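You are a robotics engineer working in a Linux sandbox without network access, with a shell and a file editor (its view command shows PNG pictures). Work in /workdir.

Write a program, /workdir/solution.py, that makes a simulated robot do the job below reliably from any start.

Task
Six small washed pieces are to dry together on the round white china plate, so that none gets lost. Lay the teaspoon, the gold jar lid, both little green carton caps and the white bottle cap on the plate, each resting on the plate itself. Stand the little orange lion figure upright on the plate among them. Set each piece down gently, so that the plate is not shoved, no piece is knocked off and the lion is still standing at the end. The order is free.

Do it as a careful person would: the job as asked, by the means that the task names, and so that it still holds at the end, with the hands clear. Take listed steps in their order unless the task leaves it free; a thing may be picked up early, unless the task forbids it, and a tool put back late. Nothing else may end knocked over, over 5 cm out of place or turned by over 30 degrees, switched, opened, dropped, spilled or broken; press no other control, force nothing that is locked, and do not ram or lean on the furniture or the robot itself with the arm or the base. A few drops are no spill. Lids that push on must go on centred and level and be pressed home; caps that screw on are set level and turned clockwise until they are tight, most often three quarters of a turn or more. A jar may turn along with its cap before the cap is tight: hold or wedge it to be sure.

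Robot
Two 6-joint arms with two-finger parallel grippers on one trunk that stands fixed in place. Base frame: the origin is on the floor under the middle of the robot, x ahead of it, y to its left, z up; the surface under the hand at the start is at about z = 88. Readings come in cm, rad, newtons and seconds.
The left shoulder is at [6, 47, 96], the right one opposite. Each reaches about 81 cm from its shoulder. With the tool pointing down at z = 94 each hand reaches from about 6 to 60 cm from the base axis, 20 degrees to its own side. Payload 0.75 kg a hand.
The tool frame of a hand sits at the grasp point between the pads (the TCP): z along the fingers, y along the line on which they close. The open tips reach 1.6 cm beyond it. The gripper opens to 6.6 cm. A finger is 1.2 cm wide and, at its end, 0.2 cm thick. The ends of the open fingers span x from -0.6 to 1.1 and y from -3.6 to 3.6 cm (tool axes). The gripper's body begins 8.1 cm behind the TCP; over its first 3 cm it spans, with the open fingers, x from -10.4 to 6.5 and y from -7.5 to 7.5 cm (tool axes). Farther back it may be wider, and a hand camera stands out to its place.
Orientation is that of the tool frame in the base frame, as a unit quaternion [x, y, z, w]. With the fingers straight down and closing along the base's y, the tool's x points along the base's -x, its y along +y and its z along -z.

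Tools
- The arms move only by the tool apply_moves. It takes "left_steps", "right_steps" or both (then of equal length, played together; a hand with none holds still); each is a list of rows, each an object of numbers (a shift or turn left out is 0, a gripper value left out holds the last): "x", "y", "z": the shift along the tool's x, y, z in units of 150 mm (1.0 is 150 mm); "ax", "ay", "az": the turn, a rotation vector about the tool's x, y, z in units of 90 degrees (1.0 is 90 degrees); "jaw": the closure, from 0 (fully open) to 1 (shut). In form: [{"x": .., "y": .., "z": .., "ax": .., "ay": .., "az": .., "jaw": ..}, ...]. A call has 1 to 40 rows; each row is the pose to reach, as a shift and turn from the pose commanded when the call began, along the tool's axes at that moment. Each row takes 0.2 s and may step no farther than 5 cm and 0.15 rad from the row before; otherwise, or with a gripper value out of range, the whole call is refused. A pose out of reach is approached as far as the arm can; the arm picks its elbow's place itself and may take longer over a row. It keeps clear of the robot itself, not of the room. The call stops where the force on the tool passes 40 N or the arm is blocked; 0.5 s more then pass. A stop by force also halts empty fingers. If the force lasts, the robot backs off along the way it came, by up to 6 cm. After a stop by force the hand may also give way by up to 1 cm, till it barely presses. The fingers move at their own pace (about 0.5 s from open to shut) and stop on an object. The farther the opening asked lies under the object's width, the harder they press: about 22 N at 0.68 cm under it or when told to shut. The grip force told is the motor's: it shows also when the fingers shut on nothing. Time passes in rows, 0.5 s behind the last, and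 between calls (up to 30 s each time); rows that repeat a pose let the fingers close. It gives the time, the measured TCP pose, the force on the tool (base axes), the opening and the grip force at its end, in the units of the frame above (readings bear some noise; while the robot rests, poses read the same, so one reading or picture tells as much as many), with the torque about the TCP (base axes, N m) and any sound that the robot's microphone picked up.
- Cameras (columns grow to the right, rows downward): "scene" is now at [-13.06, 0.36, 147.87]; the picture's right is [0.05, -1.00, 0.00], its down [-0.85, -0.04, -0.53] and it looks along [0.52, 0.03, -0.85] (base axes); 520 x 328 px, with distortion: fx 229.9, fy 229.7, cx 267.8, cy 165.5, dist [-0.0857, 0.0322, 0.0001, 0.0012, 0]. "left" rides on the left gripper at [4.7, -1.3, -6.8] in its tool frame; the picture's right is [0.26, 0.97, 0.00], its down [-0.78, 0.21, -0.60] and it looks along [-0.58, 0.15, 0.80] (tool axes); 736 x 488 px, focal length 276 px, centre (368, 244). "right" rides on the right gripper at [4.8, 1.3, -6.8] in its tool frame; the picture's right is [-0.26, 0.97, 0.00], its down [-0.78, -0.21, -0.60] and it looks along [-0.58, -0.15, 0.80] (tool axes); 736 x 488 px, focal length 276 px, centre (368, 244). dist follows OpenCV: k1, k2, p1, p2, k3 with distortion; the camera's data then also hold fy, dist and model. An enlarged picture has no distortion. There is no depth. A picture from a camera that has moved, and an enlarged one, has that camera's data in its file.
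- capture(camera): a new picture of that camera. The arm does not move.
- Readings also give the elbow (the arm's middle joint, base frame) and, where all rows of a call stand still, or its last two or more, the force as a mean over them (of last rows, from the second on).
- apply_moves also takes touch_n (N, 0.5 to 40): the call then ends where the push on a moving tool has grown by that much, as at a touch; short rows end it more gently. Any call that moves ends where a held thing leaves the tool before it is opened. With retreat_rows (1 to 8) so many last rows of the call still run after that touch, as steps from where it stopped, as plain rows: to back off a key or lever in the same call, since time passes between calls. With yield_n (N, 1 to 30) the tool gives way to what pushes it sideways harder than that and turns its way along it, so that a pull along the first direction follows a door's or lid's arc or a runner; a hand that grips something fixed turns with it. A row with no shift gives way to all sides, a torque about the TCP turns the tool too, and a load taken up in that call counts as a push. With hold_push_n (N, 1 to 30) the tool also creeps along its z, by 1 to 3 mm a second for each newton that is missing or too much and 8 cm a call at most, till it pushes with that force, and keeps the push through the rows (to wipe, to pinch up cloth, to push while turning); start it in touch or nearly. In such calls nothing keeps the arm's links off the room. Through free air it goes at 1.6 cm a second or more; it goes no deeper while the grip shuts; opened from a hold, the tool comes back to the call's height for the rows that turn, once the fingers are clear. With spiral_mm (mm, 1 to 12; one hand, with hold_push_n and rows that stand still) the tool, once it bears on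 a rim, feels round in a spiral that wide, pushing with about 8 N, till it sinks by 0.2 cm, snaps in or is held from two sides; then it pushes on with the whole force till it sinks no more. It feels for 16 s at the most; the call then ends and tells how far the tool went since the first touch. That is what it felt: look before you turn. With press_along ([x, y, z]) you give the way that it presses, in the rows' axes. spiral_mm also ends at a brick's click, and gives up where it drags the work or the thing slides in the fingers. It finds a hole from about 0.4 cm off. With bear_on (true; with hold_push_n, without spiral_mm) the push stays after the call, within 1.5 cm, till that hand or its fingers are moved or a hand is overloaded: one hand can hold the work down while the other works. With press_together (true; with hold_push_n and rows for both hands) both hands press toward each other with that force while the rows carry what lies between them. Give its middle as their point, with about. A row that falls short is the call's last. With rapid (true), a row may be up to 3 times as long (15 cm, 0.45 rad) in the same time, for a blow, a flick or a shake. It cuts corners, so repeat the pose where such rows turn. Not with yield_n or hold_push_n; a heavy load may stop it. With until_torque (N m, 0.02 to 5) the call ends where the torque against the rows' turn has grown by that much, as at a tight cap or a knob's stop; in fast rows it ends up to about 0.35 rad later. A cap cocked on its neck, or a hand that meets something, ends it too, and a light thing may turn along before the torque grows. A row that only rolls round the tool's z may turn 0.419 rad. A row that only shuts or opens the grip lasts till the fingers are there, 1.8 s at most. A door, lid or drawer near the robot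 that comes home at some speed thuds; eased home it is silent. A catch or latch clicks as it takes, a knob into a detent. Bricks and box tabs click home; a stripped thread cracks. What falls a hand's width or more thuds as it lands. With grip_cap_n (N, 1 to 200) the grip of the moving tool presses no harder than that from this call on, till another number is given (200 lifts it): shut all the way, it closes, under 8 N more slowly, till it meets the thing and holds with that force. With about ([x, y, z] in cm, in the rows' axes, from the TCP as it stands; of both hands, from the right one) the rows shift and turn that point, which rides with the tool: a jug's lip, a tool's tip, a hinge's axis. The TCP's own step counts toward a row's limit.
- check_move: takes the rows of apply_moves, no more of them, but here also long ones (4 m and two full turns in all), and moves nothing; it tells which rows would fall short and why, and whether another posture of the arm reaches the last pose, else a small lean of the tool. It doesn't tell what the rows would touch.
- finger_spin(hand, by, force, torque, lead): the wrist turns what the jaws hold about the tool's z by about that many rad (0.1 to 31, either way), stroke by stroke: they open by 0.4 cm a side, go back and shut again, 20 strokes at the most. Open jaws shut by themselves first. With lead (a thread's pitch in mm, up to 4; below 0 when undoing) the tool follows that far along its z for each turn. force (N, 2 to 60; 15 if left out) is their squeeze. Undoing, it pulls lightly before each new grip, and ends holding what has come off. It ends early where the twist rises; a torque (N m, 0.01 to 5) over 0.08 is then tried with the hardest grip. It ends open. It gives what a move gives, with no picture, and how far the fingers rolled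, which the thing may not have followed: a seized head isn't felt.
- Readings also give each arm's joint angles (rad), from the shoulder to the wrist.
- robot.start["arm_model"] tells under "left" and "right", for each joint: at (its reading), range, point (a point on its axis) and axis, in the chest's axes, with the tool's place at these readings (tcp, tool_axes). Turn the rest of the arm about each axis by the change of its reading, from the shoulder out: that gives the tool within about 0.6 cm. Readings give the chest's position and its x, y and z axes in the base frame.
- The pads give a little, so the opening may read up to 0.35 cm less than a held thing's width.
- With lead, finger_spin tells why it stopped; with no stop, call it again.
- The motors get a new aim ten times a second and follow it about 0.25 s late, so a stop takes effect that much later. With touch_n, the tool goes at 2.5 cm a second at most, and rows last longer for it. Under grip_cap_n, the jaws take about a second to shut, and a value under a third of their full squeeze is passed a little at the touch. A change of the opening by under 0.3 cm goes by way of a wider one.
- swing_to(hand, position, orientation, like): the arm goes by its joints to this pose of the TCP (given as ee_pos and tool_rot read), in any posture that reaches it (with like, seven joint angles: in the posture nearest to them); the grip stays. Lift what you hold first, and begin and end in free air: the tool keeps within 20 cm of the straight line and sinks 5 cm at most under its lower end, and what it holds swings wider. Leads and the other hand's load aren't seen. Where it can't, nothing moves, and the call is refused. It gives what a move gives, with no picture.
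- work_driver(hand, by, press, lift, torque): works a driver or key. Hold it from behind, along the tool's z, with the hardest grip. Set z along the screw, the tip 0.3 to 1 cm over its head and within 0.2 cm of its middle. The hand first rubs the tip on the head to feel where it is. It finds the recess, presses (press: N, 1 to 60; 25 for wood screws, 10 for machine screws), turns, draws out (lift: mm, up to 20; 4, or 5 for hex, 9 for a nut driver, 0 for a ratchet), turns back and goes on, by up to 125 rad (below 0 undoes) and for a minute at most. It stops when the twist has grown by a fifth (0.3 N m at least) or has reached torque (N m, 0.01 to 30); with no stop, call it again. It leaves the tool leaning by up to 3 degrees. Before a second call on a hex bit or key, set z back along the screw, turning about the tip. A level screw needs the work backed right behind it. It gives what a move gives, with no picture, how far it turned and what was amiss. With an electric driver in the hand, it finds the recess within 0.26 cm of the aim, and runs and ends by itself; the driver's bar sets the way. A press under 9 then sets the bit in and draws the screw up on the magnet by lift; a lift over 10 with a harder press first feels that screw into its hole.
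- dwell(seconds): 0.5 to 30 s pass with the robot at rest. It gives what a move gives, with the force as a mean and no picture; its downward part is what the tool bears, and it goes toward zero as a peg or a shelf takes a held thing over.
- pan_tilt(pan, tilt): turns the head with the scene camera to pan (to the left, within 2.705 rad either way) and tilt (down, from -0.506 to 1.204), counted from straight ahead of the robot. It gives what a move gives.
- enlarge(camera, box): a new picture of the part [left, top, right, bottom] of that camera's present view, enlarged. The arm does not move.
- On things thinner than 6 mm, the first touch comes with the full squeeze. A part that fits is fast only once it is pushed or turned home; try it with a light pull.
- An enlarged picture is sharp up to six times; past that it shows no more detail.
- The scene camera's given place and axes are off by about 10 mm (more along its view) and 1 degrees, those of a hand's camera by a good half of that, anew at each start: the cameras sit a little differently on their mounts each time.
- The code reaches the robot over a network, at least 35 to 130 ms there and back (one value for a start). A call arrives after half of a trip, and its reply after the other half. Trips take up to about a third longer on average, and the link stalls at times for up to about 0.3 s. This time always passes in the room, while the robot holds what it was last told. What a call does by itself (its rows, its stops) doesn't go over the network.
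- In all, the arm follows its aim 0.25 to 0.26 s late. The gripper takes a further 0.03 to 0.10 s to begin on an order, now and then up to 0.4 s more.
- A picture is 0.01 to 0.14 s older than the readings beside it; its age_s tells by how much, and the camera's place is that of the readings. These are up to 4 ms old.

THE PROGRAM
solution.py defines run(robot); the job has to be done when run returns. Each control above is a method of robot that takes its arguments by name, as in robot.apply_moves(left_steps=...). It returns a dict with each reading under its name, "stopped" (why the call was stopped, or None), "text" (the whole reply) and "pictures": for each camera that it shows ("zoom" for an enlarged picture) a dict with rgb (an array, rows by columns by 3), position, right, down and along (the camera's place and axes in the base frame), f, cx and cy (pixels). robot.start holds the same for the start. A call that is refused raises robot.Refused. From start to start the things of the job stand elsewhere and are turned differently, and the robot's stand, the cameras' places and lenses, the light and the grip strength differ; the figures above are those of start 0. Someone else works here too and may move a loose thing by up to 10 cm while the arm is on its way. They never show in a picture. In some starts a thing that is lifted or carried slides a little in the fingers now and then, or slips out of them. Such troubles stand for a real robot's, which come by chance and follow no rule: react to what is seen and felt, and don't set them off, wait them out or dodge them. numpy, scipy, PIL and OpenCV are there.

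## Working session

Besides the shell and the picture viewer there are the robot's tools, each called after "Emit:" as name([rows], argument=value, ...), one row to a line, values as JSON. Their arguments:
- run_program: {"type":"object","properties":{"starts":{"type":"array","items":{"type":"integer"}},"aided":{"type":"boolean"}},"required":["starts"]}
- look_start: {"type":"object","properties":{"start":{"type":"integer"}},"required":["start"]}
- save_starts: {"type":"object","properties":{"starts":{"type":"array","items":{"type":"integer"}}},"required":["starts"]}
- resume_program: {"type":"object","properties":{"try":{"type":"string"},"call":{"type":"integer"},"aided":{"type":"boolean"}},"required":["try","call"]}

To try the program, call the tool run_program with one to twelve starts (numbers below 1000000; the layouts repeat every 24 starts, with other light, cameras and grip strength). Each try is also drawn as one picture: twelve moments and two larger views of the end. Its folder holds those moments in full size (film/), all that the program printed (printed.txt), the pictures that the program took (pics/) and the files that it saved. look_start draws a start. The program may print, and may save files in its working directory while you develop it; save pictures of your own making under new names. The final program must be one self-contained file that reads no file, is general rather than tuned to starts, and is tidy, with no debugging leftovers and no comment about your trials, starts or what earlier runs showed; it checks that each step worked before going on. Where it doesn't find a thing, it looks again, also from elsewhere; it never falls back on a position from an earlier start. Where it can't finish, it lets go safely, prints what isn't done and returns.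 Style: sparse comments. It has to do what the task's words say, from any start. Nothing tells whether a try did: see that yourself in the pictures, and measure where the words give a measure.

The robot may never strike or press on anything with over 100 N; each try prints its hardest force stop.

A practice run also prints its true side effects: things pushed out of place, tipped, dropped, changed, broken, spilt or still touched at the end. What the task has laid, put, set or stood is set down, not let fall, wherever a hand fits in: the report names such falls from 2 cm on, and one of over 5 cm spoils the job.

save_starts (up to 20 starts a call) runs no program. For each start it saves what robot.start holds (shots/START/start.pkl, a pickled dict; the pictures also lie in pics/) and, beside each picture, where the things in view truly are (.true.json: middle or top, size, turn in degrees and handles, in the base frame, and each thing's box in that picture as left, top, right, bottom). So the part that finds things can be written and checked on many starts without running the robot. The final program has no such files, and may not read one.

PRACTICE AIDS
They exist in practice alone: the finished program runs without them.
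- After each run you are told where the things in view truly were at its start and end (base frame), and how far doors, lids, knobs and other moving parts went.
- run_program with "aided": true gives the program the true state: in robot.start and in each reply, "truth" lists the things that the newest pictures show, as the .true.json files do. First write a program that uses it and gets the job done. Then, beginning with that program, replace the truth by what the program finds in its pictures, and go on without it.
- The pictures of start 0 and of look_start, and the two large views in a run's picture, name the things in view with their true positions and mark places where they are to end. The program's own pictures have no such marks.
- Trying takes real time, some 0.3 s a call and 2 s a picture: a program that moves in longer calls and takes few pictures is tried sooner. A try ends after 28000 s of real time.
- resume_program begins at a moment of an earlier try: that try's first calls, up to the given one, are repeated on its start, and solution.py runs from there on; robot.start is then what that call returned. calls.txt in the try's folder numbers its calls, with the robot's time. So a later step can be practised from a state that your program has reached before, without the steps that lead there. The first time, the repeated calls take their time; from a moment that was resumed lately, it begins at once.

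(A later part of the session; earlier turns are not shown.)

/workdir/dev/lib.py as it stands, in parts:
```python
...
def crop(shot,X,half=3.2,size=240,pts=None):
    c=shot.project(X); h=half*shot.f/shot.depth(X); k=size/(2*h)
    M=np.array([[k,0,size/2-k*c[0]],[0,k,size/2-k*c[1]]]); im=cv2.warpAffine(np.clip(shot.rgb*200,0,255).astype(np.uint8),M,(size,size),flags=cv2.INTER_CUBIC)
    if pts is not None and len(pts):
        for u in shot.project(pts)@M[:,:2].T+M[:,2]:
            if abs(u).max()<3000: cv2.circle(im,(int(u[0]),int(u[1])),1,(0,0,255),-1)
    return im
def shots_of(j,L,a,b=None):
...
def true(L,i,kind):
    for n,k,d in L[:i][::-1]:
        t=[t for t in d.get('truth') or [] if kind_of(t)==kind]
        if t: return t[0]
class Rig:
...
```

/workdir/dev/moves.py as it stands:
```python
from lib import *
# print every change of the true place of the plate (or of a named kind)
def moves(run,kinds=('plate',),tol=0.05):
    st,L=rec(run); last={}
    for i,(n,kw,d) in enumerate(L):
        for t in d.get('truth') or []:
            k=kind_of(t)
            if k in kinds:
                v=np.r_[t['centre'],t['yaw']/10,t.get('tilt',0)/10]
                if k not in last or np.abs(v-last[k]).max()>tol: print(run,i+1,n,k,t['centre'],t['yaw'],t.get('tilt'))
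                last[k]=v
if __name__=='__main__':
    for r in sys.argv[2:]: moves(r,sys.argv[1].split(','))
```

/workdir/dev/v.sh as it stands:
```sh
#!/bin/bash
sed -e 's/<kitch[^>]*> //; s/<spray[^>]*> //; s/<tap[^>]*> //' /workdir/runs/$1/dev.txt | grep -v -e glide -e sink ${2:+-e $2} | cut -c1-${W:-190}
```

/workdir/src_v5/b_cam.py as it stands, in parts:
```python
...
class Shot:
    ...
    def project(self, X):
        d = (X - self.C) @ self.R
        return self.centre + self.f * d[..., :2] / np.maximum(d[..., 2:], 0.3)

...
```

```bash
cd /workdir/dev; export OMP_NUM_THREADS=1 OPENBLAS_NUM_THREADS=1; for r in 26 27 29 30; do echo == $r; W=170 ./v.sh 016_start$r seen | head -48; python moves.py lion 016_start$r | awk 'NR<14' | cut -c12-; done | cut -c1-170
```

```text
== 26
 42 calibrated [0.21 0.33 0.11] 5
 42 plan left <lion 57.29,13.98,88.00 yaw-26 tilt0 s1.00> -> <lion 45.43,-4.09,88.62 yaw46 tilt0 s0.00> twist 0.00 lean 0.50 gap 5.4 cost 1.00
 44 sight <lion 57.29,13.98,88.00 yaw-26 tilt0 s1.00> <lion 57.31,14.10,87.88 yaw-25 tilt0 s0.98>
 46 sight <lion 57.31,14.10,87.88 yaw-25 tilt0 s0.98> <lion 57.30,14.12,87.87 yaw-25 tilt0 s0.97>
 48 grasp [0.14 0.02 0.2 ] [57.29 14.12 90.53 -0.57  0.5   0.  ]
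 49 gap 3.18
 54 DROPPED 0.26
 54 trouble test drop
 65 inspect <lion 42.76,23.49,90.12 yaw115 tilt105 s1.00> <lion 42.84,23.58,90.00 yaw113 tilt105 s1.00>
 66 plan left <lion 42.84,23.58,90.00 yaw113 tilt105 s1.00> -> <lion 37.00,21.00,88.00 yaw0 tilt0 s0.00> twist 1.11 lean -0.75 gap 5.4 cost 9.50
 68 sight <lion 42.84,23.58,90.00 yaw113 tilt105 s1.00> <lion 42.82,23.68,89.94 yaw113 tilt105 s1.00>
 70 sight <lion 42.82,23.68,89.94 yaw113 tilt105 s1.00> <lion 42.83,23.68,89.91 yaw114 tilt105 s1.00>
 72 grasp [0.  0.  0.1] [45.3  24.37 89.73  0.55 -0.75  0.  ]
 73 gap 3.06
 78 plate <plate 44.84,-5.92,88.00 yaw0 tilt0 s1.00> [ 0.  0. -0.]
 79 load <lion 37.06,21.36,89.75 yaw-2 tilt10 s0.00> <lion 36.97,21.40,89.73 yaw-1 tilt10 s0.94>
 81 load <lion 36.96,21.45,89.26 yaw-1 tilt10 s0.00> <lion 36.94,21.48,89.27 yaw-2 tilt10 s0.91>
 84 put 0.08 [-0.07 -0.04  0.02] <lion 36.99,21.41,88.15 yaw-2 tilt10 s0.00> <plate 44.84,-5.92,88.00 yaw0 tilt0 s1.00>
 92 plan left <lion 37.09,21.25,88.00 yaw-1 tilt0 s0.94> -> <lion 45.56,-4.01,88.62 yaw46 tilt0 s0.00> twist 0.00 lean 0.50 gap 5.4 cost 1.00
 94 sight <lion 37.09,21.25,88.00 yaw-1 tilt0 s0.94> <lion 37.10,21.28,88.04 yaw-2 tilt0 s1.00>
 96 sight <lion 37.10,21.28,88.04 yaw-2 tilt0 s1.00> <lion 37.06,21.31,88.05 yaw-2 tilt0 s1.00>
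 99 grasp [ 0.05  0.07 -0.04] [37.05 21.32 90.72 -0.69  0.5   0.  ]
100 gap 3.14
105 DROPPED 5.19
105 trouble test drop
115 inspect <lion 46.56,32.16,89.21 yaw-97 tilt78 s1.00> <lion 46.67,32.46,89.38 yaw-65 tilt88 s0.52>
116 plan left <lion 46.56,32.16,89.21 yaw-97 tilt78 s1.00> -> <lion 37.00,21.00,88.00 yaw0 tilt0 s0.00> twist 0.80 lean 0.72 gap 5.4 cost 1.57
118 sight <lion 46.56,32.16,89.21 yaw-97 tilt78 s1.00> <lion 46.91,32.59,89.18 yaw-94 tilt78 s0.41>
118 trouble the lion is not where it was
123 plan left <lion 46.59,32.13,89.21 yaw-98 tilt78 s0.91> -> <lion 37.00,21.00,88.00 yaw0 tilt0 s0.00> twist 0.78 lean 0.88 gap 5.4 cost 1.56
125 sight <lion 46.59,32.13,89.21 yaw-98 tilt78 s0.91> <lion 47.45,32.81,89.10 yaw-97 tilt78 s0.42>
125 trouble the lion is not where it was
130 plan left <lion 46.61,32.09,89.21 yaw-99 tilt78 s0.91> -> <lion 37.00,21.00,88.00 yaw0 tilt0 s0.00> twist 0.77 lean 0.50 gap 5.4 cost 2.34
132 sight <lion 46.61,32.09,89.21 yaw-99 tilt78 s0.91> <lion 46.35,32.46,89.29 yaw-90 tilt78 s0.58>
132 trouble the lion is not where it was
137 plan left <lion 46.61,32.07,89.21 yaw-99 tilt78 s0.91> -> <lion 37.00,21.00,88.00 yaw0 tilt0 s0.00> twist -2.38 lean -0.75 gap 5.4 cost 3.00
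140 sight <lion 46.61,32.07,89.21 yaw-99 tilt78 s0.91> <lion 46.31,32.42,89.23 yaw-86 tilt78 s0.22>
140 trouble the lion is not where it was
146 plan left <lion 46.62,32.05,89.21 yaw-99 tilt78 s0.91> -> <lion 40.00,21.00,88.00 yaw0 tilt0 s0.00> twist -2.39 lean -0.60 gap 5.4 cost 3.05
149 sight <lion 46.62,32.05,89.21 yaw-99 tilt78 s0.91> <lion 46.31,32.52,89.24 yaw-85 tilt78 s0.32>
149 trouble the lion is not where it was
155 plan left <lion 46.64,32.03,89.21 yaw-100 tilt78 s0.91> -> <lion 40.00,21.00,88.00 yaw0 tilt0 s0.00> twist -2.40 lean -0.45 gap 5.4 cost 3.28
158 sight <lion 46.64,32.03,89.21 yaw-100 tilt78 s0.91> <lion 46.15,32.67,89.21 yaw-80 tilt78 s0.39>
158 trouble the lion is not where it was
164 plan left <lion 46.57,32.16,89.21 yaw-97 tilt78 s1.00> -> <lion 37.00,21.00,88.00 yaw0 tilt0 s0.00> twist 0.80 lean 0.72 gap 5.4 cost 5.57
166 sight <lion 46.57,32.16,89.21 yaw-97 tilt78 s1.00> <lion 46.92,32.59,89.14 yaw-93 tilt78 s0.40>
166 trouble the lion is not where it was
171 plan left <lion 46.58,32.18,89.21 yaw-96 tilt78 s0.91> -> <lion 37.00,21.00,88.00 yaw0 tilt0 s0.00> twist 0.80 lean 0.88 gap 5.4 cost 5.57
 1 swing_to lion [57.2, 13.8, 90.0] -25.0 0
 49 apply_moves lion [57.2, 13.8, 90.0] -25.0 1
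 50 apply_moves lion [57.3, 13.9, 91.6] -25.0 1
 51 apply_moves lion [52.1, 23.6, 91.5] -19.0 1
 52 apply_moves lion [52.4, 23.6, 92.6] -10.0 40
 53 apply_moves lion [45.4, 24.6, 90.2] 137.0 128
 54 apply_moves lion [44.6, 23.8, 89.6] 113.0 104
 74 apply_moves lion [44.7, 23.8, 91.4] 113.0 104
 75 apply_moves lion [37.8, 21.1, 91.4] 8.0 19
 76 apply_moves lion [37.0, 20.8, 91.7] -2.0 9
 80 apply_moves lion [37.0, 20.8, 91.3] -2.0 9
 81 capture lion [37.0, 20.9, 91.2] -2.0 9
 82 apply_moves lion [37.1, 20.8, 90.6] -2.0 9
== 27
 42 calibrated [0.24 0.29 0.20] 5
 42 plan left <lion 51.79,40.55,88.00 yaw81 tilt0 s1.00> -> <lion 52.09,11.60,88.62 yaw110 tilt0 s0.00> twist 0.60 lean 0.30 gap 5.4 cost 0.71
 44 sight <lion 51.79,40.55,88.00 yaw81 tilt0 s1.00> <lion 51.76,40.53,88.09 yaw82 tilt0 s1.00>
 46 sight <lion 51.76,40.53,88.09 yaw82 tilt0 s1.00> <lion 51.77,40.56,88.12 yaw82 tilt0 s1.00>
 48 grasp [-0.05  0.08  0.03] [51.82 40.58 90.78  0.46  0.3   0.  ]
 49 gap 3.23
 54 DROPPED 1.77
 54 trouble test drop
 64 inspect <lion 44.18,36.90,89.61 yaw-21 tilt91 s0.90> <lion 44.33,36.51,89.56 yaw-66 tilt91 s0.55>
 65 plan left <lion 44.18,36.90,89.61 yaw-21 tilt91 s0.90> -> <lion 28.00,15.00,88.00 yaw0 tilt0 s0.00> twist 0.85 lean 0.88 gap 5.4 cost 1.83
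 67 sight <lion 44.18,36.90,89.61 yaw-21 tilt91 s0.90> <lion 44.12,37.03,89.94 yaw-21 tilt91 s0.38>
 67 trouble the lion is not where it was
 72 plan left <lion 44.18,36.90,89.61 yaw-21 tilt91 s0.90> -> <lion 28.00,15.00,88.00 yaw0 tilt0 s0.00> twist 0.85 lean 0.72 gap 5.4 cost 2.62
 74 sight <lion 44.18,36.90,89.61 yaw-21 tilt91 s0.90> <lion 43.76,36.74,89.89 yaw-19 tilt91 s0.59>
 74 trouble the lion is not where it was
 79 plan left <lion 44.19,36.90,89.61 yaw-21 tilt91 s0.90> -> <lion 34.00,15.00,88.00 yaw0 tilt0 s0.00> twist -2.29 lean -0.75 gap 5.4 cost 3.12
 82 sight <lion 44.19,36.90,89.61 yaw-21 tilt91 s0.90> <lion 43.96,36.71,89.62 yaw-21 tilt91 s0.35>
 82 trouble the lion is not where it was
 88 plan left <lion 44.19,36.90,89.61 yaw-21 tilt91 s0.90> -> <lion 28.00,12.00,88.00 yaw0 tilt0 s0.00> twist -2.30 lean -0.60 gap 5.4 cost 3.85
 91 sight <lion 44.19,36.90,89.61 yaw-21 tilt91 s0.90> <lion 43.80,36.90,89.63 yaw-16 tilt91 s0.29>
 91 trouble the lion is not where it was
 97 plan left <lion 44.18,36.90,89.61 yaw-21 tilt91 s0.90> -> <lion 28.00,15.00,88.00 yaw0 tilt0 s0.00> twist 0.85 lean 0.88 gap 5.4 cost 5.82
 99 sight <lion 44.18,36.90,89.61 yaw-21 tilt91 s0.90> <lion 44.35,37.21,89.77 yaw-21 tilt91 s0.40>
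 99 trouble the lion is not where it was
104 plan left <lion 44.19,36.89,89.61 yaw-21 tilt91 s0.90> -> <lion 28.00,15.00,88.00 yaw0 tilt0 s0.00> twist 0.85 lean 0.72 gap 5.4 cost 6.62
106 sight <lion 44.19,36.89,89.61 yaw-21 tilt91 s0.90> <lion 43.79,36.75,89.90 yaw-19 tilt91 s0.62>
108 sight <lion 43.79,36.75,89.90 yaw-19 tilt91 s0.62> <lion 43.75,36.82,89.77 yaw-18 tilt91 s0.66>
110 grasp [0.02 0.02 0.18] [41.82 35.37 90.06  0.64  0.72  0.  ]
111 gap 2.99
116 trouble the plate is out of sight
118 load <lion 28.23,14.72,91.27 yaw126 tilt7 s0.00> <lion 28.04,14.59,91.81 yaw124 tilt4 s0.59>
139 inspect <lion 28.69,12.84,89.90 yaw8 tilt101 s1.00> <lion 28.57,12.86,89.91 yaw-5 tilt103 s0.96>
140 plan left <lion 28.57,12.86,89.91 yaw-5 tilt103 s1.00> -> <lion 37.00,18.00,88.00 yaw0 tilt0 s0.00> twist 0.27 lean 0.88 gap 5.4 cost 9.01
142 sight <lion 28.57,12.86,89.91 yaw-5 tilt103 s1.00> <lion 28.26,13.07,89.93 yaw-4 tilt103 s0.98>
144 sight <lion 28.26,13.07,89.93 yaw-4 tilt103 s0.98> <lion 28.37,13.01,89.82 yaw-5 tilt103 s0.97>
146 grasp [0.08 0.1  0.03] [27.13 15.06 89.81  5.56  0.88  0.  ]
147 gap 3.08
152 plate <plate 49.34,8.70,88.00 yaw-0 tilt0 s0.64> [ 0.02  0.03 -0.  ]
153 load <lion 36.95,17.62,89.38 yaw70 tilt8 s0.00> <lion 36.98,17.50,89.35 yaw70 tilt8 s1.00>
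155 load <lion 36.93,17.74,89.07 yaw70 tilt8 s0.00> <lion 36.93,17.74,89.07 yaw70 tilt8 s1.00>
158 put 0.08 [0.02 0.07 0.02] <lion 36.91,17.65,88.11 yaw70 tilt8 s0.00> <plate 49.34,8.70,88.00 yaw-0 tilt0 s0.64>
166 plan left <lion 36.97,17.72,88.00 yaw68 tilt0 s1.00> -> <lion 52.09,11.60,88.62 yaw110 tilt0 s0.00> twist 0.00 lean 0.30 gap 5.4 cost 0.60
168 sight <lion 36.97,17.72,88.00 yaw68 tilt0 s1.00> <lion 36.92,17.76,87.98 yaw70 tilt0 s1.00>
170 sight <lion 36.92,17.76,87.98 yaw70 tilt0 s1.00> <lion 36.94,17.76,87.99 yaw70 tilt0 s1.00>
172 grasp [-0.07 -0.02  0.06] [36.98 17.73 90.65 -0.76  0.3   0.  ]
173 gap 3.10
178 DROPPED 2.47
178 trouble test drop
 1 swing_to lion [51.2, 40.5, 90.0] 82.0 0
 49 apply_moves lion [51.2, 40.4, 90.0] 82.0 1
 50 apply_moves lion [51.3, 40.4, 91.5] 82.0 1
 51 apply_moves lion [45.3, 30.0, 91.6] 32.0 1
 52 apply_moves lion [45.4, 30.3, 92.4] 35.0 39
 53 apply_moves lion [41.5, 35.5, 90.0] 38.0 180
 112 apply_moves lion [41.5, 35.2, 93.0] 38.0 179
 113 apply_moves lion [30.8, 17.3, 93.4] -38.0 109
 114 apply_moves lion [27.5, 14.8, 93.5] -45.0 96
 119 apply_moves lion [27.4, 14.8, 93.5] -45.0 96
 120 apply_moves lion [27.4, 14.8, 91.7] -46.0 96
 123 apply_moves lion [27.3, 14.8, 91.7] -46.0 96
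 124 apply_moves lion [27.4, 14.7, 91.3] -46.0 96
== 29
 42 calibrated [0.19 0.26 0.17] 5
 42 plan left <lion 50.51,24.11,88.00 yaw11 tilt0 s0.96> -> <lion 48.01,0.36,88.62 yaw59 tilt0 s0.00> twist 0.00 lean 0.40 gap 5.4 cost 0.80
 44 sight <lion 50.51,24.11,88.00 yaw11 tilt0 s0.96> <lion 50.55,24.17,88.02 yaw7 tilt0 s1.00>
 46 sight <lion 50.55,24.17,88.02 yaw7 tilt0 s1.00> <lion 50.53,24.14,88.03 yaw7 tilt0 s1.00>
 48 grasp [0.04 0.11 0.07] [50.55 24.13 90.69 -0.48  0.4   0.  ]
 49 gap 3.13
 54 DROPPED 2.49
 54 trouble test drop
 65 inspect <lion 50.90,12.02,89.49 yaw-86 tilt88 s0.92> <lion 51.15,11.67,89.19 yaw-95 tilt86 s0.49>
 66 plan left <lion 50.90,12.02,89.49 yaw-86 tilt88 s0.92> -> <lion 38.06,30.79,89.50 yaw64 tilt88 s0.00> twist -1.40 lean 0.30 gap 5.4 cost 20.78
 69 sight <lion 50.90,12.02,89.49 yaw-86 tilt88 s0.92> <lion 51.08,12.25,89.48 yaw-82 tilt88 s0.23>
 69 trouble the lion is not where it was
 74 plan left <lion 50.95,12.05,89.49 yaw-86 tilt88 s0.96> -> <lion 41.06,27.79,89.50 yaw64 tilt88 s0.00> twist 1.74 lean 0.00 gap 5.4 cost 21.64
 76 sight <lion 50.95,12.05,89.49 yaw-86 tilt88 s0.96> <lion 50.59,13.00,89.49 yaw-64 tilt88 s0.24>
 76 trouble the lion is not where it was
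 81 plan left <lion 50.95,12.04,89.49 yaw-86 tilt88 s0.96> -> <lion 38.06,30.79,89.50 yaw64 tilt88 s0.00> twist -1.40 lean 0.50 gap 5.4 cost 21.72
 84 sight <lion 50.95,12.04,89.49 yaw-86 tilt88 s0.96> <lion 51.08,12.40,89.47 yaw-79 tilt88 s0.22>
 84 trouble the lion is not where it was
 89 plan left <lion 50.95,12.04,89.49 yaw-86 tilt88 s0.92> -> <lion 41.06,27.80,89.50 yaw64 tilt88 s0.00> twist 1.74 lean -0.45 gap 5.4 cost 22.64
 91 sight <lion 50.95,12.04,89.49 yaw-86 tilt88 s0.92> <lion 50.90,12.53,89.48 yaw-73 tilt88 s0.21>
 91 trouble the lion is not where it was
 96 plan left <lion 50.91,12.02,89.49 yaw-86 tilt88 s0.92> -> <lion 38.06,30.79,89.50 yaw64 tilt88 s0.00> twist -1.09 lean 0.72 gap 5.4 cost 23.10
 99 sight <lion 50.91,12.02,89.49 yaw-86 tilt88 s0.92> <lion 50.90,12.80,89.46 yaw-71 tilt88 s0.32>
 99 trouble the lion is not where it was
104 plan left <lion 50.95,12.04,89.49 yaw-86 tilt88 s0.96> -> <lion 41.06,27.79,89.50 yaw64 tilt88 s0.00> twist 1.74 lean -0.60 gap 5.4 cost 23.43
106 sight <lion 50.95,12.04,89.49 yaw-86 tilt88 s0.96> <lion 51.01,12.41,89.49 yaw-76 tilt88 s0.27>
106 trouble the lion is not where it was
111 plan left <lion 50.95,12.04,89.49 yaw-86 tilt88 s0.92> -> <lion 38.06,30.80,89.50 yaw64 tilt88 s0.00> twist -1.09 lean 0.88 gap 5.4 cost 23.50
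114 sight <lion 50.95,12.04,89.49 yaw-86 tilt88 s0.92> <lion 50.84,13.09,89.50 yaw-64 tilt88 s0.16>
114 trouble the lion is not where it was
119 plan left <lion 50.95,12.04,89.49 yaw-86 tilt88 s0.96> -> <lion 41.06,27.79,89.50 yaw64 tilt88 s0.00> twist 2.05 lean -0.75 gap 5.4 cost 24.57
121 sight <lion 50.95,12.04,89.49 yaw-86 tilt88 s0.96> <lion 51.00,12.49,89.49 yaw-76 tilt88 s0.36>
121 trouble the lion is not where it was
127 plan left <lion 50.94,12.04,89.49 yaw-86 tilt88 s0.96> -> <lion 38.06,30.79,89.50 yaw64 tilt88 s0.00> twist -1.40 lean 0.30 gap 5.4 cost 24.68
130 sight <lion 50.94,12.04,89.49 yaw-86 tilt88 s0.96> <lion 51.08,12.27,89.48 yaw-81 tilt88 s0.22>
130 trouble the lion is not where it was
135 plan left <lion 50.94,12.03,89.49 yaw-86 tilt88 s0.96> -> <lion 41.06,27.80,89.50 yaw64 tilt88 s0.00> twist 1.74 lean 0.00 gap 5.4 cost 25.65
137 sight <lion 50.94,12.03,89.49 yaw-86 tilt88 s0.96> <lion 50.60,13.00,89.48 yaw-64 tilt88 s0.33>
137 trouble the lion is not where it was
142 plan left <lion 50.95,12.04,89.49 yaw-86 tilt88 s0.96> -> <lion 38.06,30.79,89.50 yaw64 tilt88 s0.00> twist -1.40 lean 0.50 gap 5.4 cost 25.75
145 sight <lion 50.95,12.04,89.49 yaw-86 tilt88 s0.96> <lion 51.10,12.41,89.47 yaw-78 tilt88 s0.22>
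145 trouble the lion is not where it was
150 plan left <lion 50.91,12.03,89.49 yaw-85 tilt88 s0.92> -> <lion 41.05,27.79,89.50 yaw65 tilt88 s0.00> twist 1.74 lean -0.45 gap 5.4 cost 26.74
152 sight <lion 50.91,12.03,89.49 yaw-85 tilt88 s0.92> <lion 50.78,12.51,89.50 yaw-73 tilt88 s0.25>
152 trouble the lion is not where it was
157 plan left <lion 50.96,12.04,89.49 yaw-86 tilt88 s0.92> -> <lion 38.06,30.80,89.50 yaw64 tilt88 s0.00> twist -1.09 lean 0.72 gap 5.4 cost 27.06
160 sight <lion 50.96,12.04,89.49 yaw-86 tilt88 s0.92> <lion 50.78,13.10,89.50 yaw-64 tilt88 s0.22>
160 trouble the lion is not where it was
 1 swing_to lion [50.6, 24.2, 90.0] 7.0 0
 49 apply_moves lion [50.6, 24.2, 90.0] 7.0 1
 50 apply_moves lion [50.6, 24.2, 91.3] 7.0 1
 51 apply_moves lion [46.1, 15.1, 91.5] -4.0 1
 52 apply_moves lion [45.9, 15.4, 92.3] 2.0 41
 53 apply_moves lion [48.5, 11.7, 90.0] 46.0 180
== 30
 42 calibrated [0.22 0.31 0.14] 5
 42 plan left <lion 45.42,21.46,88.00 yaw158 tilt0 s1.00> -> <lion 52.69,1.70,88.62 yaw85 tilt0 s0.00> twist 0.00 lean 0.50 gap 5.4 cost 1.00
 44 sight <lion 45.42,21.46,88.00 yaw158 tilt0 s1.00> <lion 45.40,21.50,88.12 yaw156 tilt0 s1.00>
 46 sight <lion 45.40,21.50,88.12 yaw156 tilt0 s1.00> <lion 45.38,21.54,88.13 yaw156 tilt0 s1.00>
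 48 grasp [0.03 0.1  0.05] [45.37 21.55 90.8  -0.57  0.5   0.  ]
 49 gap 3.18
 54 DROPPED 2.12
 54 trouble test drop
 64 inspect <lion 42.26,26.86,89.98 yaw21 tilt103 s1.00> <lion 42.17,26.79,90.14 yaw24 tilt104 s1.00>
 65 plan left <lion 42.17,26.79,90.14 yaw24 tilt104 s1.00> -> <lion 34.00,21.00,88.00 yaw0 tilt0 s0.00> twist -0.82 lean -0.75 gap 5.4 cost 3.32
 67 sight <lion 42.17,26.79,90.14 yaw24 tilt104 s1.00> <lion 42.21,26.70,90.10 yaw24 tilt104 s1.00>
 69 sight <lion 42.21,26.70,90.10 yaw24 tilt104 s1.00> <lion 42.20,26.70,90.09 yaw24 tilt104 s1.00>
 71 grasp [0.02 0.   0.11] [42.82 24.2  89.73 -1.33 -0.75  0.  ]
 72 gap 3.25
 76 plate <plate 50.79,-1.92,88.00 yaw-0 tilt0 s1.00> [ 0.02 -0.01 -0.  ]
 77 load <lion 33.96,21.37,89.57 yaw-6 tilt11 s0.00> <lion 33.95,21.34,89.51 yaw-4 tilt12 s0.98>
 79 load <lion 33.90,21.41,89.46 yaw-4 tilt12 s0.00> <lion 33.90,21.41,89.46 yaw-4 tilt12 s0.98>
 84 put 0.12 [-0.23  0.   -0.02] <lion 34.04,21.33,88.21 yaw-4 tilt11 s0.00> <plate 50.79,-1.92,88.00 yaw-0 tilt0 s1.00>
 92 plan left <lion 34.11,21.18,88.00 yaw-3 tilt0 s0.94> -> <lion 52.69,1.70,88.62 yaw84 tilt0 s0.00> twist 0.00 lean 0.50 gap 5.4 cost 1.00
 94 sight <lion 34.11,21.18,88.00 yaw-3 tilt0 s0.94> <lion 34.11,21.18,88.00 yaw-3 tilt0 s0.00>
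 94 trouble the lion is not where it was
103 inspect <lion 33.84,14.71,88.00 yaw-14 tilt0 s0.97> <lion 33.83,14.69,88.00 yaw-13 tilt0 s0.88>
104 plan left <lion 33.83,14.69,88.00 yaw-13 tilt0 s0.97> -> <lion 49.11,1.76,88.62 yaw22 tilt0 s0.00> twist -1.20 lean 0.40 gap 5.4 cost 1.23
107 sight <lion 33.83,14.69,88.00 yaw-13 tilt0 s0.97> <lion 33.86,14.73,88.12 yaw-10 tilt0 s0.99>
109 sight <lion 33.86,14.73,88.12 yaw-10 tilt0 s0.99> <lion 33.85,14.75,88.12 yaw-10 tilt0 s1.00>
111 grasp [0.03 0.03 0.14] [33.84 14.73 90.79 -2.06  0.4   0.  ]
112 gap 3.09
117 DROPPED 3.62
117 trouble test drop
127 inspect <lion 35.45,18.80,88.00 yaw-102 tilt0 s0.91> <lion 34.05,18.16,90.21 yaw103 tilt105 s1.00>
128 plan left <lion 34.05,18.16,90.21 yaw103 tilt105 s1.00> -> <lion 43.00,27.00,88.00 yaw0 tilt0 s0.00> twist 0.89 lean -0.75 gap 5.4 cost 11.31
130 sight <lion 34.05,18.16,90.21 yaw103 tilt105 s1.00> <lion 34.19,18.17,90.07 yaw104 tilt105 s0.99>
132 sight <lion 34.19,18.17,90.07 yaw104 tilt105 s0.99> <lion 34.18,18.17,90.05 yaw104 tilt105 s0.99>
134 grasp [-0.    0.11 -0.02] [36.53 19.14 89.73  0.12 -0.75  0.  ]
135 gap 3.01
140 plate <plate 50.79,-1.92,88.00 yaw0 tilt0 s1.00> [ 0.01 -0.01 -0.  ]
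141 load <lion 42.50,26.96,89.26 yaw113 tilt11 s0.00> <lion 42.44,26.97,89.30 yaw113 tilt13 s1.00>
143 load <lion 42.47,26.82,89.40 yaw113 tilt13 s0.00> <lion 42.47,26.81,89.40 yaw113 tilt13 s1.00>
146 put 0.10 [0.07 0.14 0.  ] <lion 42.49,26.81,88.21 yaw112 tilt12 s0.00> <plate 50.79,-1.92,88.00 yaw0 tilt0 s1.00>
154 plan left <lion 42.81,26.69,88.00 yaw114 tilt0 s1.00> -> <lion 49.11,1.76,88.62 yaw22 tilt0 s0.00> twist 0.00 lean 0.40 gap 5.4 cost 0.80
156 sight <lion 42.81,26.69,88.00 yaw114 tilt0 s1.00> <lion 42.73,26.69,88.15 yaw113 tilt0 s1.00>
158 sight <lion 42.73,26.69,88.15 yaw113 tilt0 s1.00> <lion 42.71,26.69,88.16 yaw113 tilt0 s1.00>
160 grasp [0.1  0.02 0.05] [42.72 26.68 90.82 -0.5   0.4   0.  ]
161 gap 3.12
166 DROPPED 3.27
166 trouble test drop
176 inspect <lion 44.04,27.10,89.83 yaw70 tilt97 s0.93> <lion 43.96,26.99,90.17 yaw63 tilt104 s0.94>
177 plan left <lion 43.96,26.99,90.17 yaw63 tilt104 s0.94> -> <lion 34.00,24.00,88.00 yaw0 tilt0 s0.00> twist 0.50 lean 0.88 gap 5.4 cost 9.09
 1 swing_to lion [45.3, 21.4, 90.0] 156.0 0
 49 apply_moves lion [45.3, 21.4, 90.0] 155.0 1
 50 apply_moves lion [45.3, 21.4, 91.1] 156.0 1
 51 apply_moves lion [36.9, 23.9, 91.3] 152.0 1
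 52 apply_moves lion [36.9, 24.3, 92.2] 167.0 40
 53 apply_moves lion [42.4, 24.8, 89.6] 23.0 104
 54 apply_moves lion [42.5, 24.9, 89.6] 24.0 104
 73 apply_moves lion [42.6, 24.8, 91.4] 23.0 103
 74 apply_moves lion [34.1, 20.8, 91.4] -4.0 11
 78 apply_moves lion [34.1, 20.9, 91.4] -4.0 11
 80 apply_moves lion [33.9, 21.0, 90.5] -4.0 11
 81 apply_moves lion [34.1, 20.8, 90.4] -4.0 10
 82 apply_moves lion [34.1, 20.9, 90.2] -4.0 10
```

```bash
cd /workdir/dev; cat lib.py; cat cal.py
```

```text
import glob,pickle,json,sys,time
for _f in sorted(glob.glob('/workdir/src/[a-z]_*.py')): exec(compile(open(_f).read(),_f,'exec'))
from an import load,montage
np.set_printoptions(precision=2,suppress=True,linewidth=200)
def show(shot,pts=(),col=(255,0,0),im=None):
    im=np.clip(shot.rgb*200,0,255).astype(np.uint8) if im is None else im
    for u in pts:
        if abs(u).max()<3000: cv2.circle(im,(int(round(u[0])),int(round(u[1]))),0,col,-1)
    return im
def kind_of(t):
    n=t['name']
    return {'side plate':'plate','washing-up liquid cap':'white','teaspoon':'spoon','lion straw topper':'lion','kitchen roll':'roll','spray bottle':'bottle'}.get(n) or (('gold' if t['size'][0]>5 else 'green') if n=='lid' else None)
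exec(open('/workdir/dev/tail.py').read().split('class _Rec')[0])
cv2.setNumThreads(1)
def rec(run):
    st,L=pickle.load(open(glob.glob(f'/workdir/runs/{run}/log.pkl')[0],'rb'))
    return st,L
def pic_of(d):
    k,v=list(d['pictures'].items())[0]; return dict(v,rgb=cv2.imdecode(v['rgb'],1))
class End(BaseException): pass
class Fake:
    Refused=RuntimeError
    def __init__(s,run,stop=None):
        s.start,s.L=rec(run); s.i=0; s.stop=stop or len(s.L)
    def __getattr__(s,name):
        def call(**kw):
            if s.i>=s.stop: raise End
            n,k,d=s.L[s.i]; s.i+=1; _LOG.append(0)
            if n!=name: print('diverged at',s.i,n,name); raise End
            return dict(d,pictures={k:dict(v,rgb=cv2.imdecode(v['rgb'],1)) for k,v in d['pictures'].items()})
        return call
def replay(run,stop=None):
    _LOG.clear(); _OUT.clear(); j=Job(Fake(run,stop))
    try: j.work()
    except End: pass
    return j
def lags(run):
    st,L=rec(run); out=[]; ch={h:Chain(st['arm_model'][h],np.array(st['chest position'])) for h in('left','right')}; cmd={}; last={}
    for i,(n,kw,d) in enumerate(L):
        if n=='swing_to':
            h=kw['hand']; cmd[h]=np.array(kw['position']),Rotation.from_quat(kw['orientation']).as_matrix(); last[h]=np.array(d[h+'_joint angles'])[JOINTS]
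        if n=='apply_moves':
            h='left' if 'left_steps' in kw else 'right'; rows=kw[h+'_steps']; r=rows[-1]; p,R=cmd[h]; q=np.array(d[h+'_joint angles'])[JOINTS]
            o0=ch[h].inverse(p,R,last[h]); cmd[h]=p+R@np.array([r['x'],r['y'],r['z']])*15,R@rot(np.array([r['ax'],r['ay'],r['az']])*np.pi/2)
            o=ch[h].inverse(*cmd[h],q); out.append((i+1,h,len(rows),q-last[h],o-o0,q-o,apart(ch[h].forward(q)[3][4],ch[h].shoulder),d)); last[h]=q
    return out
fmt=_fmt; OUT=_OUT
def sets(pat='*',every=1):
    for f in sorted(glob.glob(f'/workdir/dev/set_{pat}.pkl')):
        x,out=pickle.load(open(f,'rb')); eye=HeadEye(); eye.x=x
        for k,pics,T in (out[:1]+out[2:])[::every]:
            yield f[17:-4],k,[Shot(dict(p,rgb=cv2.imdecode(p['rgb'],1)),eye) for p in pics],T
def crop(shot,X,half=3.2,size=240,pts=None):
    c=shot.project(X); h=half*shot.f/shot.depth(X); k=size/(2*h)
    M=np.array([[k,0,size/2-k*c[0]],[0,k,size/2-k*c[1]]]); im=cv2.warpAffine(np.clip(shot.rgb*200,0,255).astype(np.uint8),M,(size,size),flags=cv2.INTER_CUBIC)
    if pts is not None and len(pts):
        for u in shot.project(pts)@M[:,:2].T+M[:,2]:
            if abs(u).max()<3000: cv2.circle(im,(int(u[0]),int(u[1])),1,(0,0,255),-1)
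    return im
def shots_of(j,L,a,b=None):
    out=[]
    for i,(n,k,d) in list(enumerate(L))[:b]:
        if 'left_joint angles' in d:
            for arm in j.arms: arm.read(d)
        if i>=a and d['pictures']:
            if n=='enlarge': out.append((i+1,Shot(pic_of(d),j.head)))
            elif k['camera']!='scene':
                arm=j.arms[k['camera']=='right']; out.append((i+1,arm.eye.shot(pic_of(d),arm.q,arm.gap)))
    return out
def true(L,i,kind):
    for n,k,d in L[:i][::-1]:
        t=[t for t in d.get('truth') or [] if kind_of(t)==kind]
        if t: return t[0]
class Rig:
    def __init__(s,run):
        st,s.L=rec(run); c=pickle.load(open(f'/workdir/dev/cal_{run}.pkl','rb')); s.head=HeadEye(); s.head.x=c[0]
        r=type('R',(),dict(start=st)); s.arms=[Arm(r,h) for h in('left','right')]
        for a,v in zip(s.arms,c[1:]): a.eye.x,a.eye.offset,a.eye.bias,a.eye.frame=v
def views(run):
    j=Rig(run); off,out=pickle.load(open(f'/workdir/dev/idx_{run}.pkl','rb')); S=dict(shots_of(j,j.L,8))
    for i,P,T in out: yield i,S[i],Thing(PLATE,np.r_[P['plate']['centre'][:2]+off,88]),P['spoon'],T,off
from lib import *
for run in sys.argv[1:]:
    j=replay(run,42)
    pickle.dump([j.scene.eye.x]+[(a.eye.x,a.eye.offset,a.eye.bias,a.eye.frame) for a in j.arms],open(f'cal_{run}.pkl','wb')); print(run,j.scene.eye.x)
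```

```bash
cd /workdir/dev; export OMP_NUM_THREADS=1 OPENBLAS_NUM_THREADS=1; for r in 26 27 29 30; do python moves.py lion 016_start$r | awk '{print $2,$5,$6,$7,$8,$9}' | awk '$6>60' | tr '\n' ';' | cut -c1-900; echo; done; python cal.py 016_start26 016_start27 016_start29 016_start30; cat > t63.py <<'E'
from lib import *
ims=[]
for run,a,b in (('016_start26',108,119),('016_start27',57,68),('016_start29',57,70)):
    j=Rig(run); t=true(j.L,b,'lion'); row=[]
    S=shots_of(j,j.L,a,b)
    for i,s in S:
        X=np.array(t['centre']); uv=s.project(X)
        if (uv>0).all() and (uv<s.size).all(): row.append(crop(s,X,4,200))
    ims.append(np.hstack((row+[np.zeros((200,200,3),np.uint8)]*6)[:6]))
cv2.imwrite('/workdir/m1.png',np.vstack(ims)[...,::-1])
E
python t63.py
```

```text
53 [45.4, 24.6, 90.2] 137.0 128;54 [44.6, 23.8, 89.6] 113.0 104;74 [44.7, 23.8, 91.4] 113.0 104;104 [44.5, 31.0, 90.0] 46.0 180;

53 [41.5, 35.5, 90.0] 38.0 180;112 [41.5, 35.2, 93.0] 38.0 179;113 [30.8, 17.3, 93.4] -38.0 109;114 [27.5, 14.8, 93.5] -45.0 96;119 [27.4, 14.8, 93.5] -45.0 96;120 [27.4, 14.8, 91.7] -46.0 96;123 [27.3, 14.8, 91.7] -46.0 96;124 [27.4, 14.7, 91.3] -46.0 96;125 [27.4, 14.7, 90.9] -46.0 96;126 [27.4, 14.7, 90.7] -46.0 96;127 [27.5, 14.6, 90.3] -46.0 96;128 [27.4, 14.6, 90.3] -46.0 96;129 [26.9, 14.4, 89.6] -5.0 104;147 [26.9, 14.4, 89.6] -5.0 103;148 [26.8, 14.4, 91.1] -4.0 103;177 [36.5, 7.9, 89.6] -17.0 104;178 [36.4, 7.9, 89.6] -19.0 104;196 [36.4, 8.0, 89.6] -18.0 104;197 [36.4, 7.8, 92.8] -19.0 103;231 [30.1, 5.7, 89.6] 127.0 104;252 [30.0, 5.8, 89.7] 126.0 104;253 [30.2, 5.7, 91.1] 126.0 104;

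53 [48.5, 11.7, 90.0] 46.0 180;

53 [42.4, 24.8, 89.6] 23.0 104;54 [42.5, 24.9, 89.6] 24.0 104;73 [42.6, 24.8, 91.4] 23.0 103;116 [35.7, 18.9, 89.6] 104.0 104;135 [35.7, 18.8, 89.6] 105.0 104;136 [35.9, 19.0, 91.2] 105.0 103;165 [42.0, 27.6, 89.6] 63.0 104;166 [42.0, 27.5, 89.6] 63.0 104;184 [42.0, 27.7, 89.6] 65.0 103;185 [42.0, 27.5, 90.9] 65.0 103;

016_start26 [ 0.    0.02  0.01 -0.31  0.12 -2.03]
016_start27 [-0.   -0.01 -0.01  0.49  0.26 -1.01]
016_start29 [ 0.01 -0.    0.01 -0.16  0.18  0.22]
016_start30 [ 0.   -0.01 -0.01  1.18 -0.35  0.85]
```

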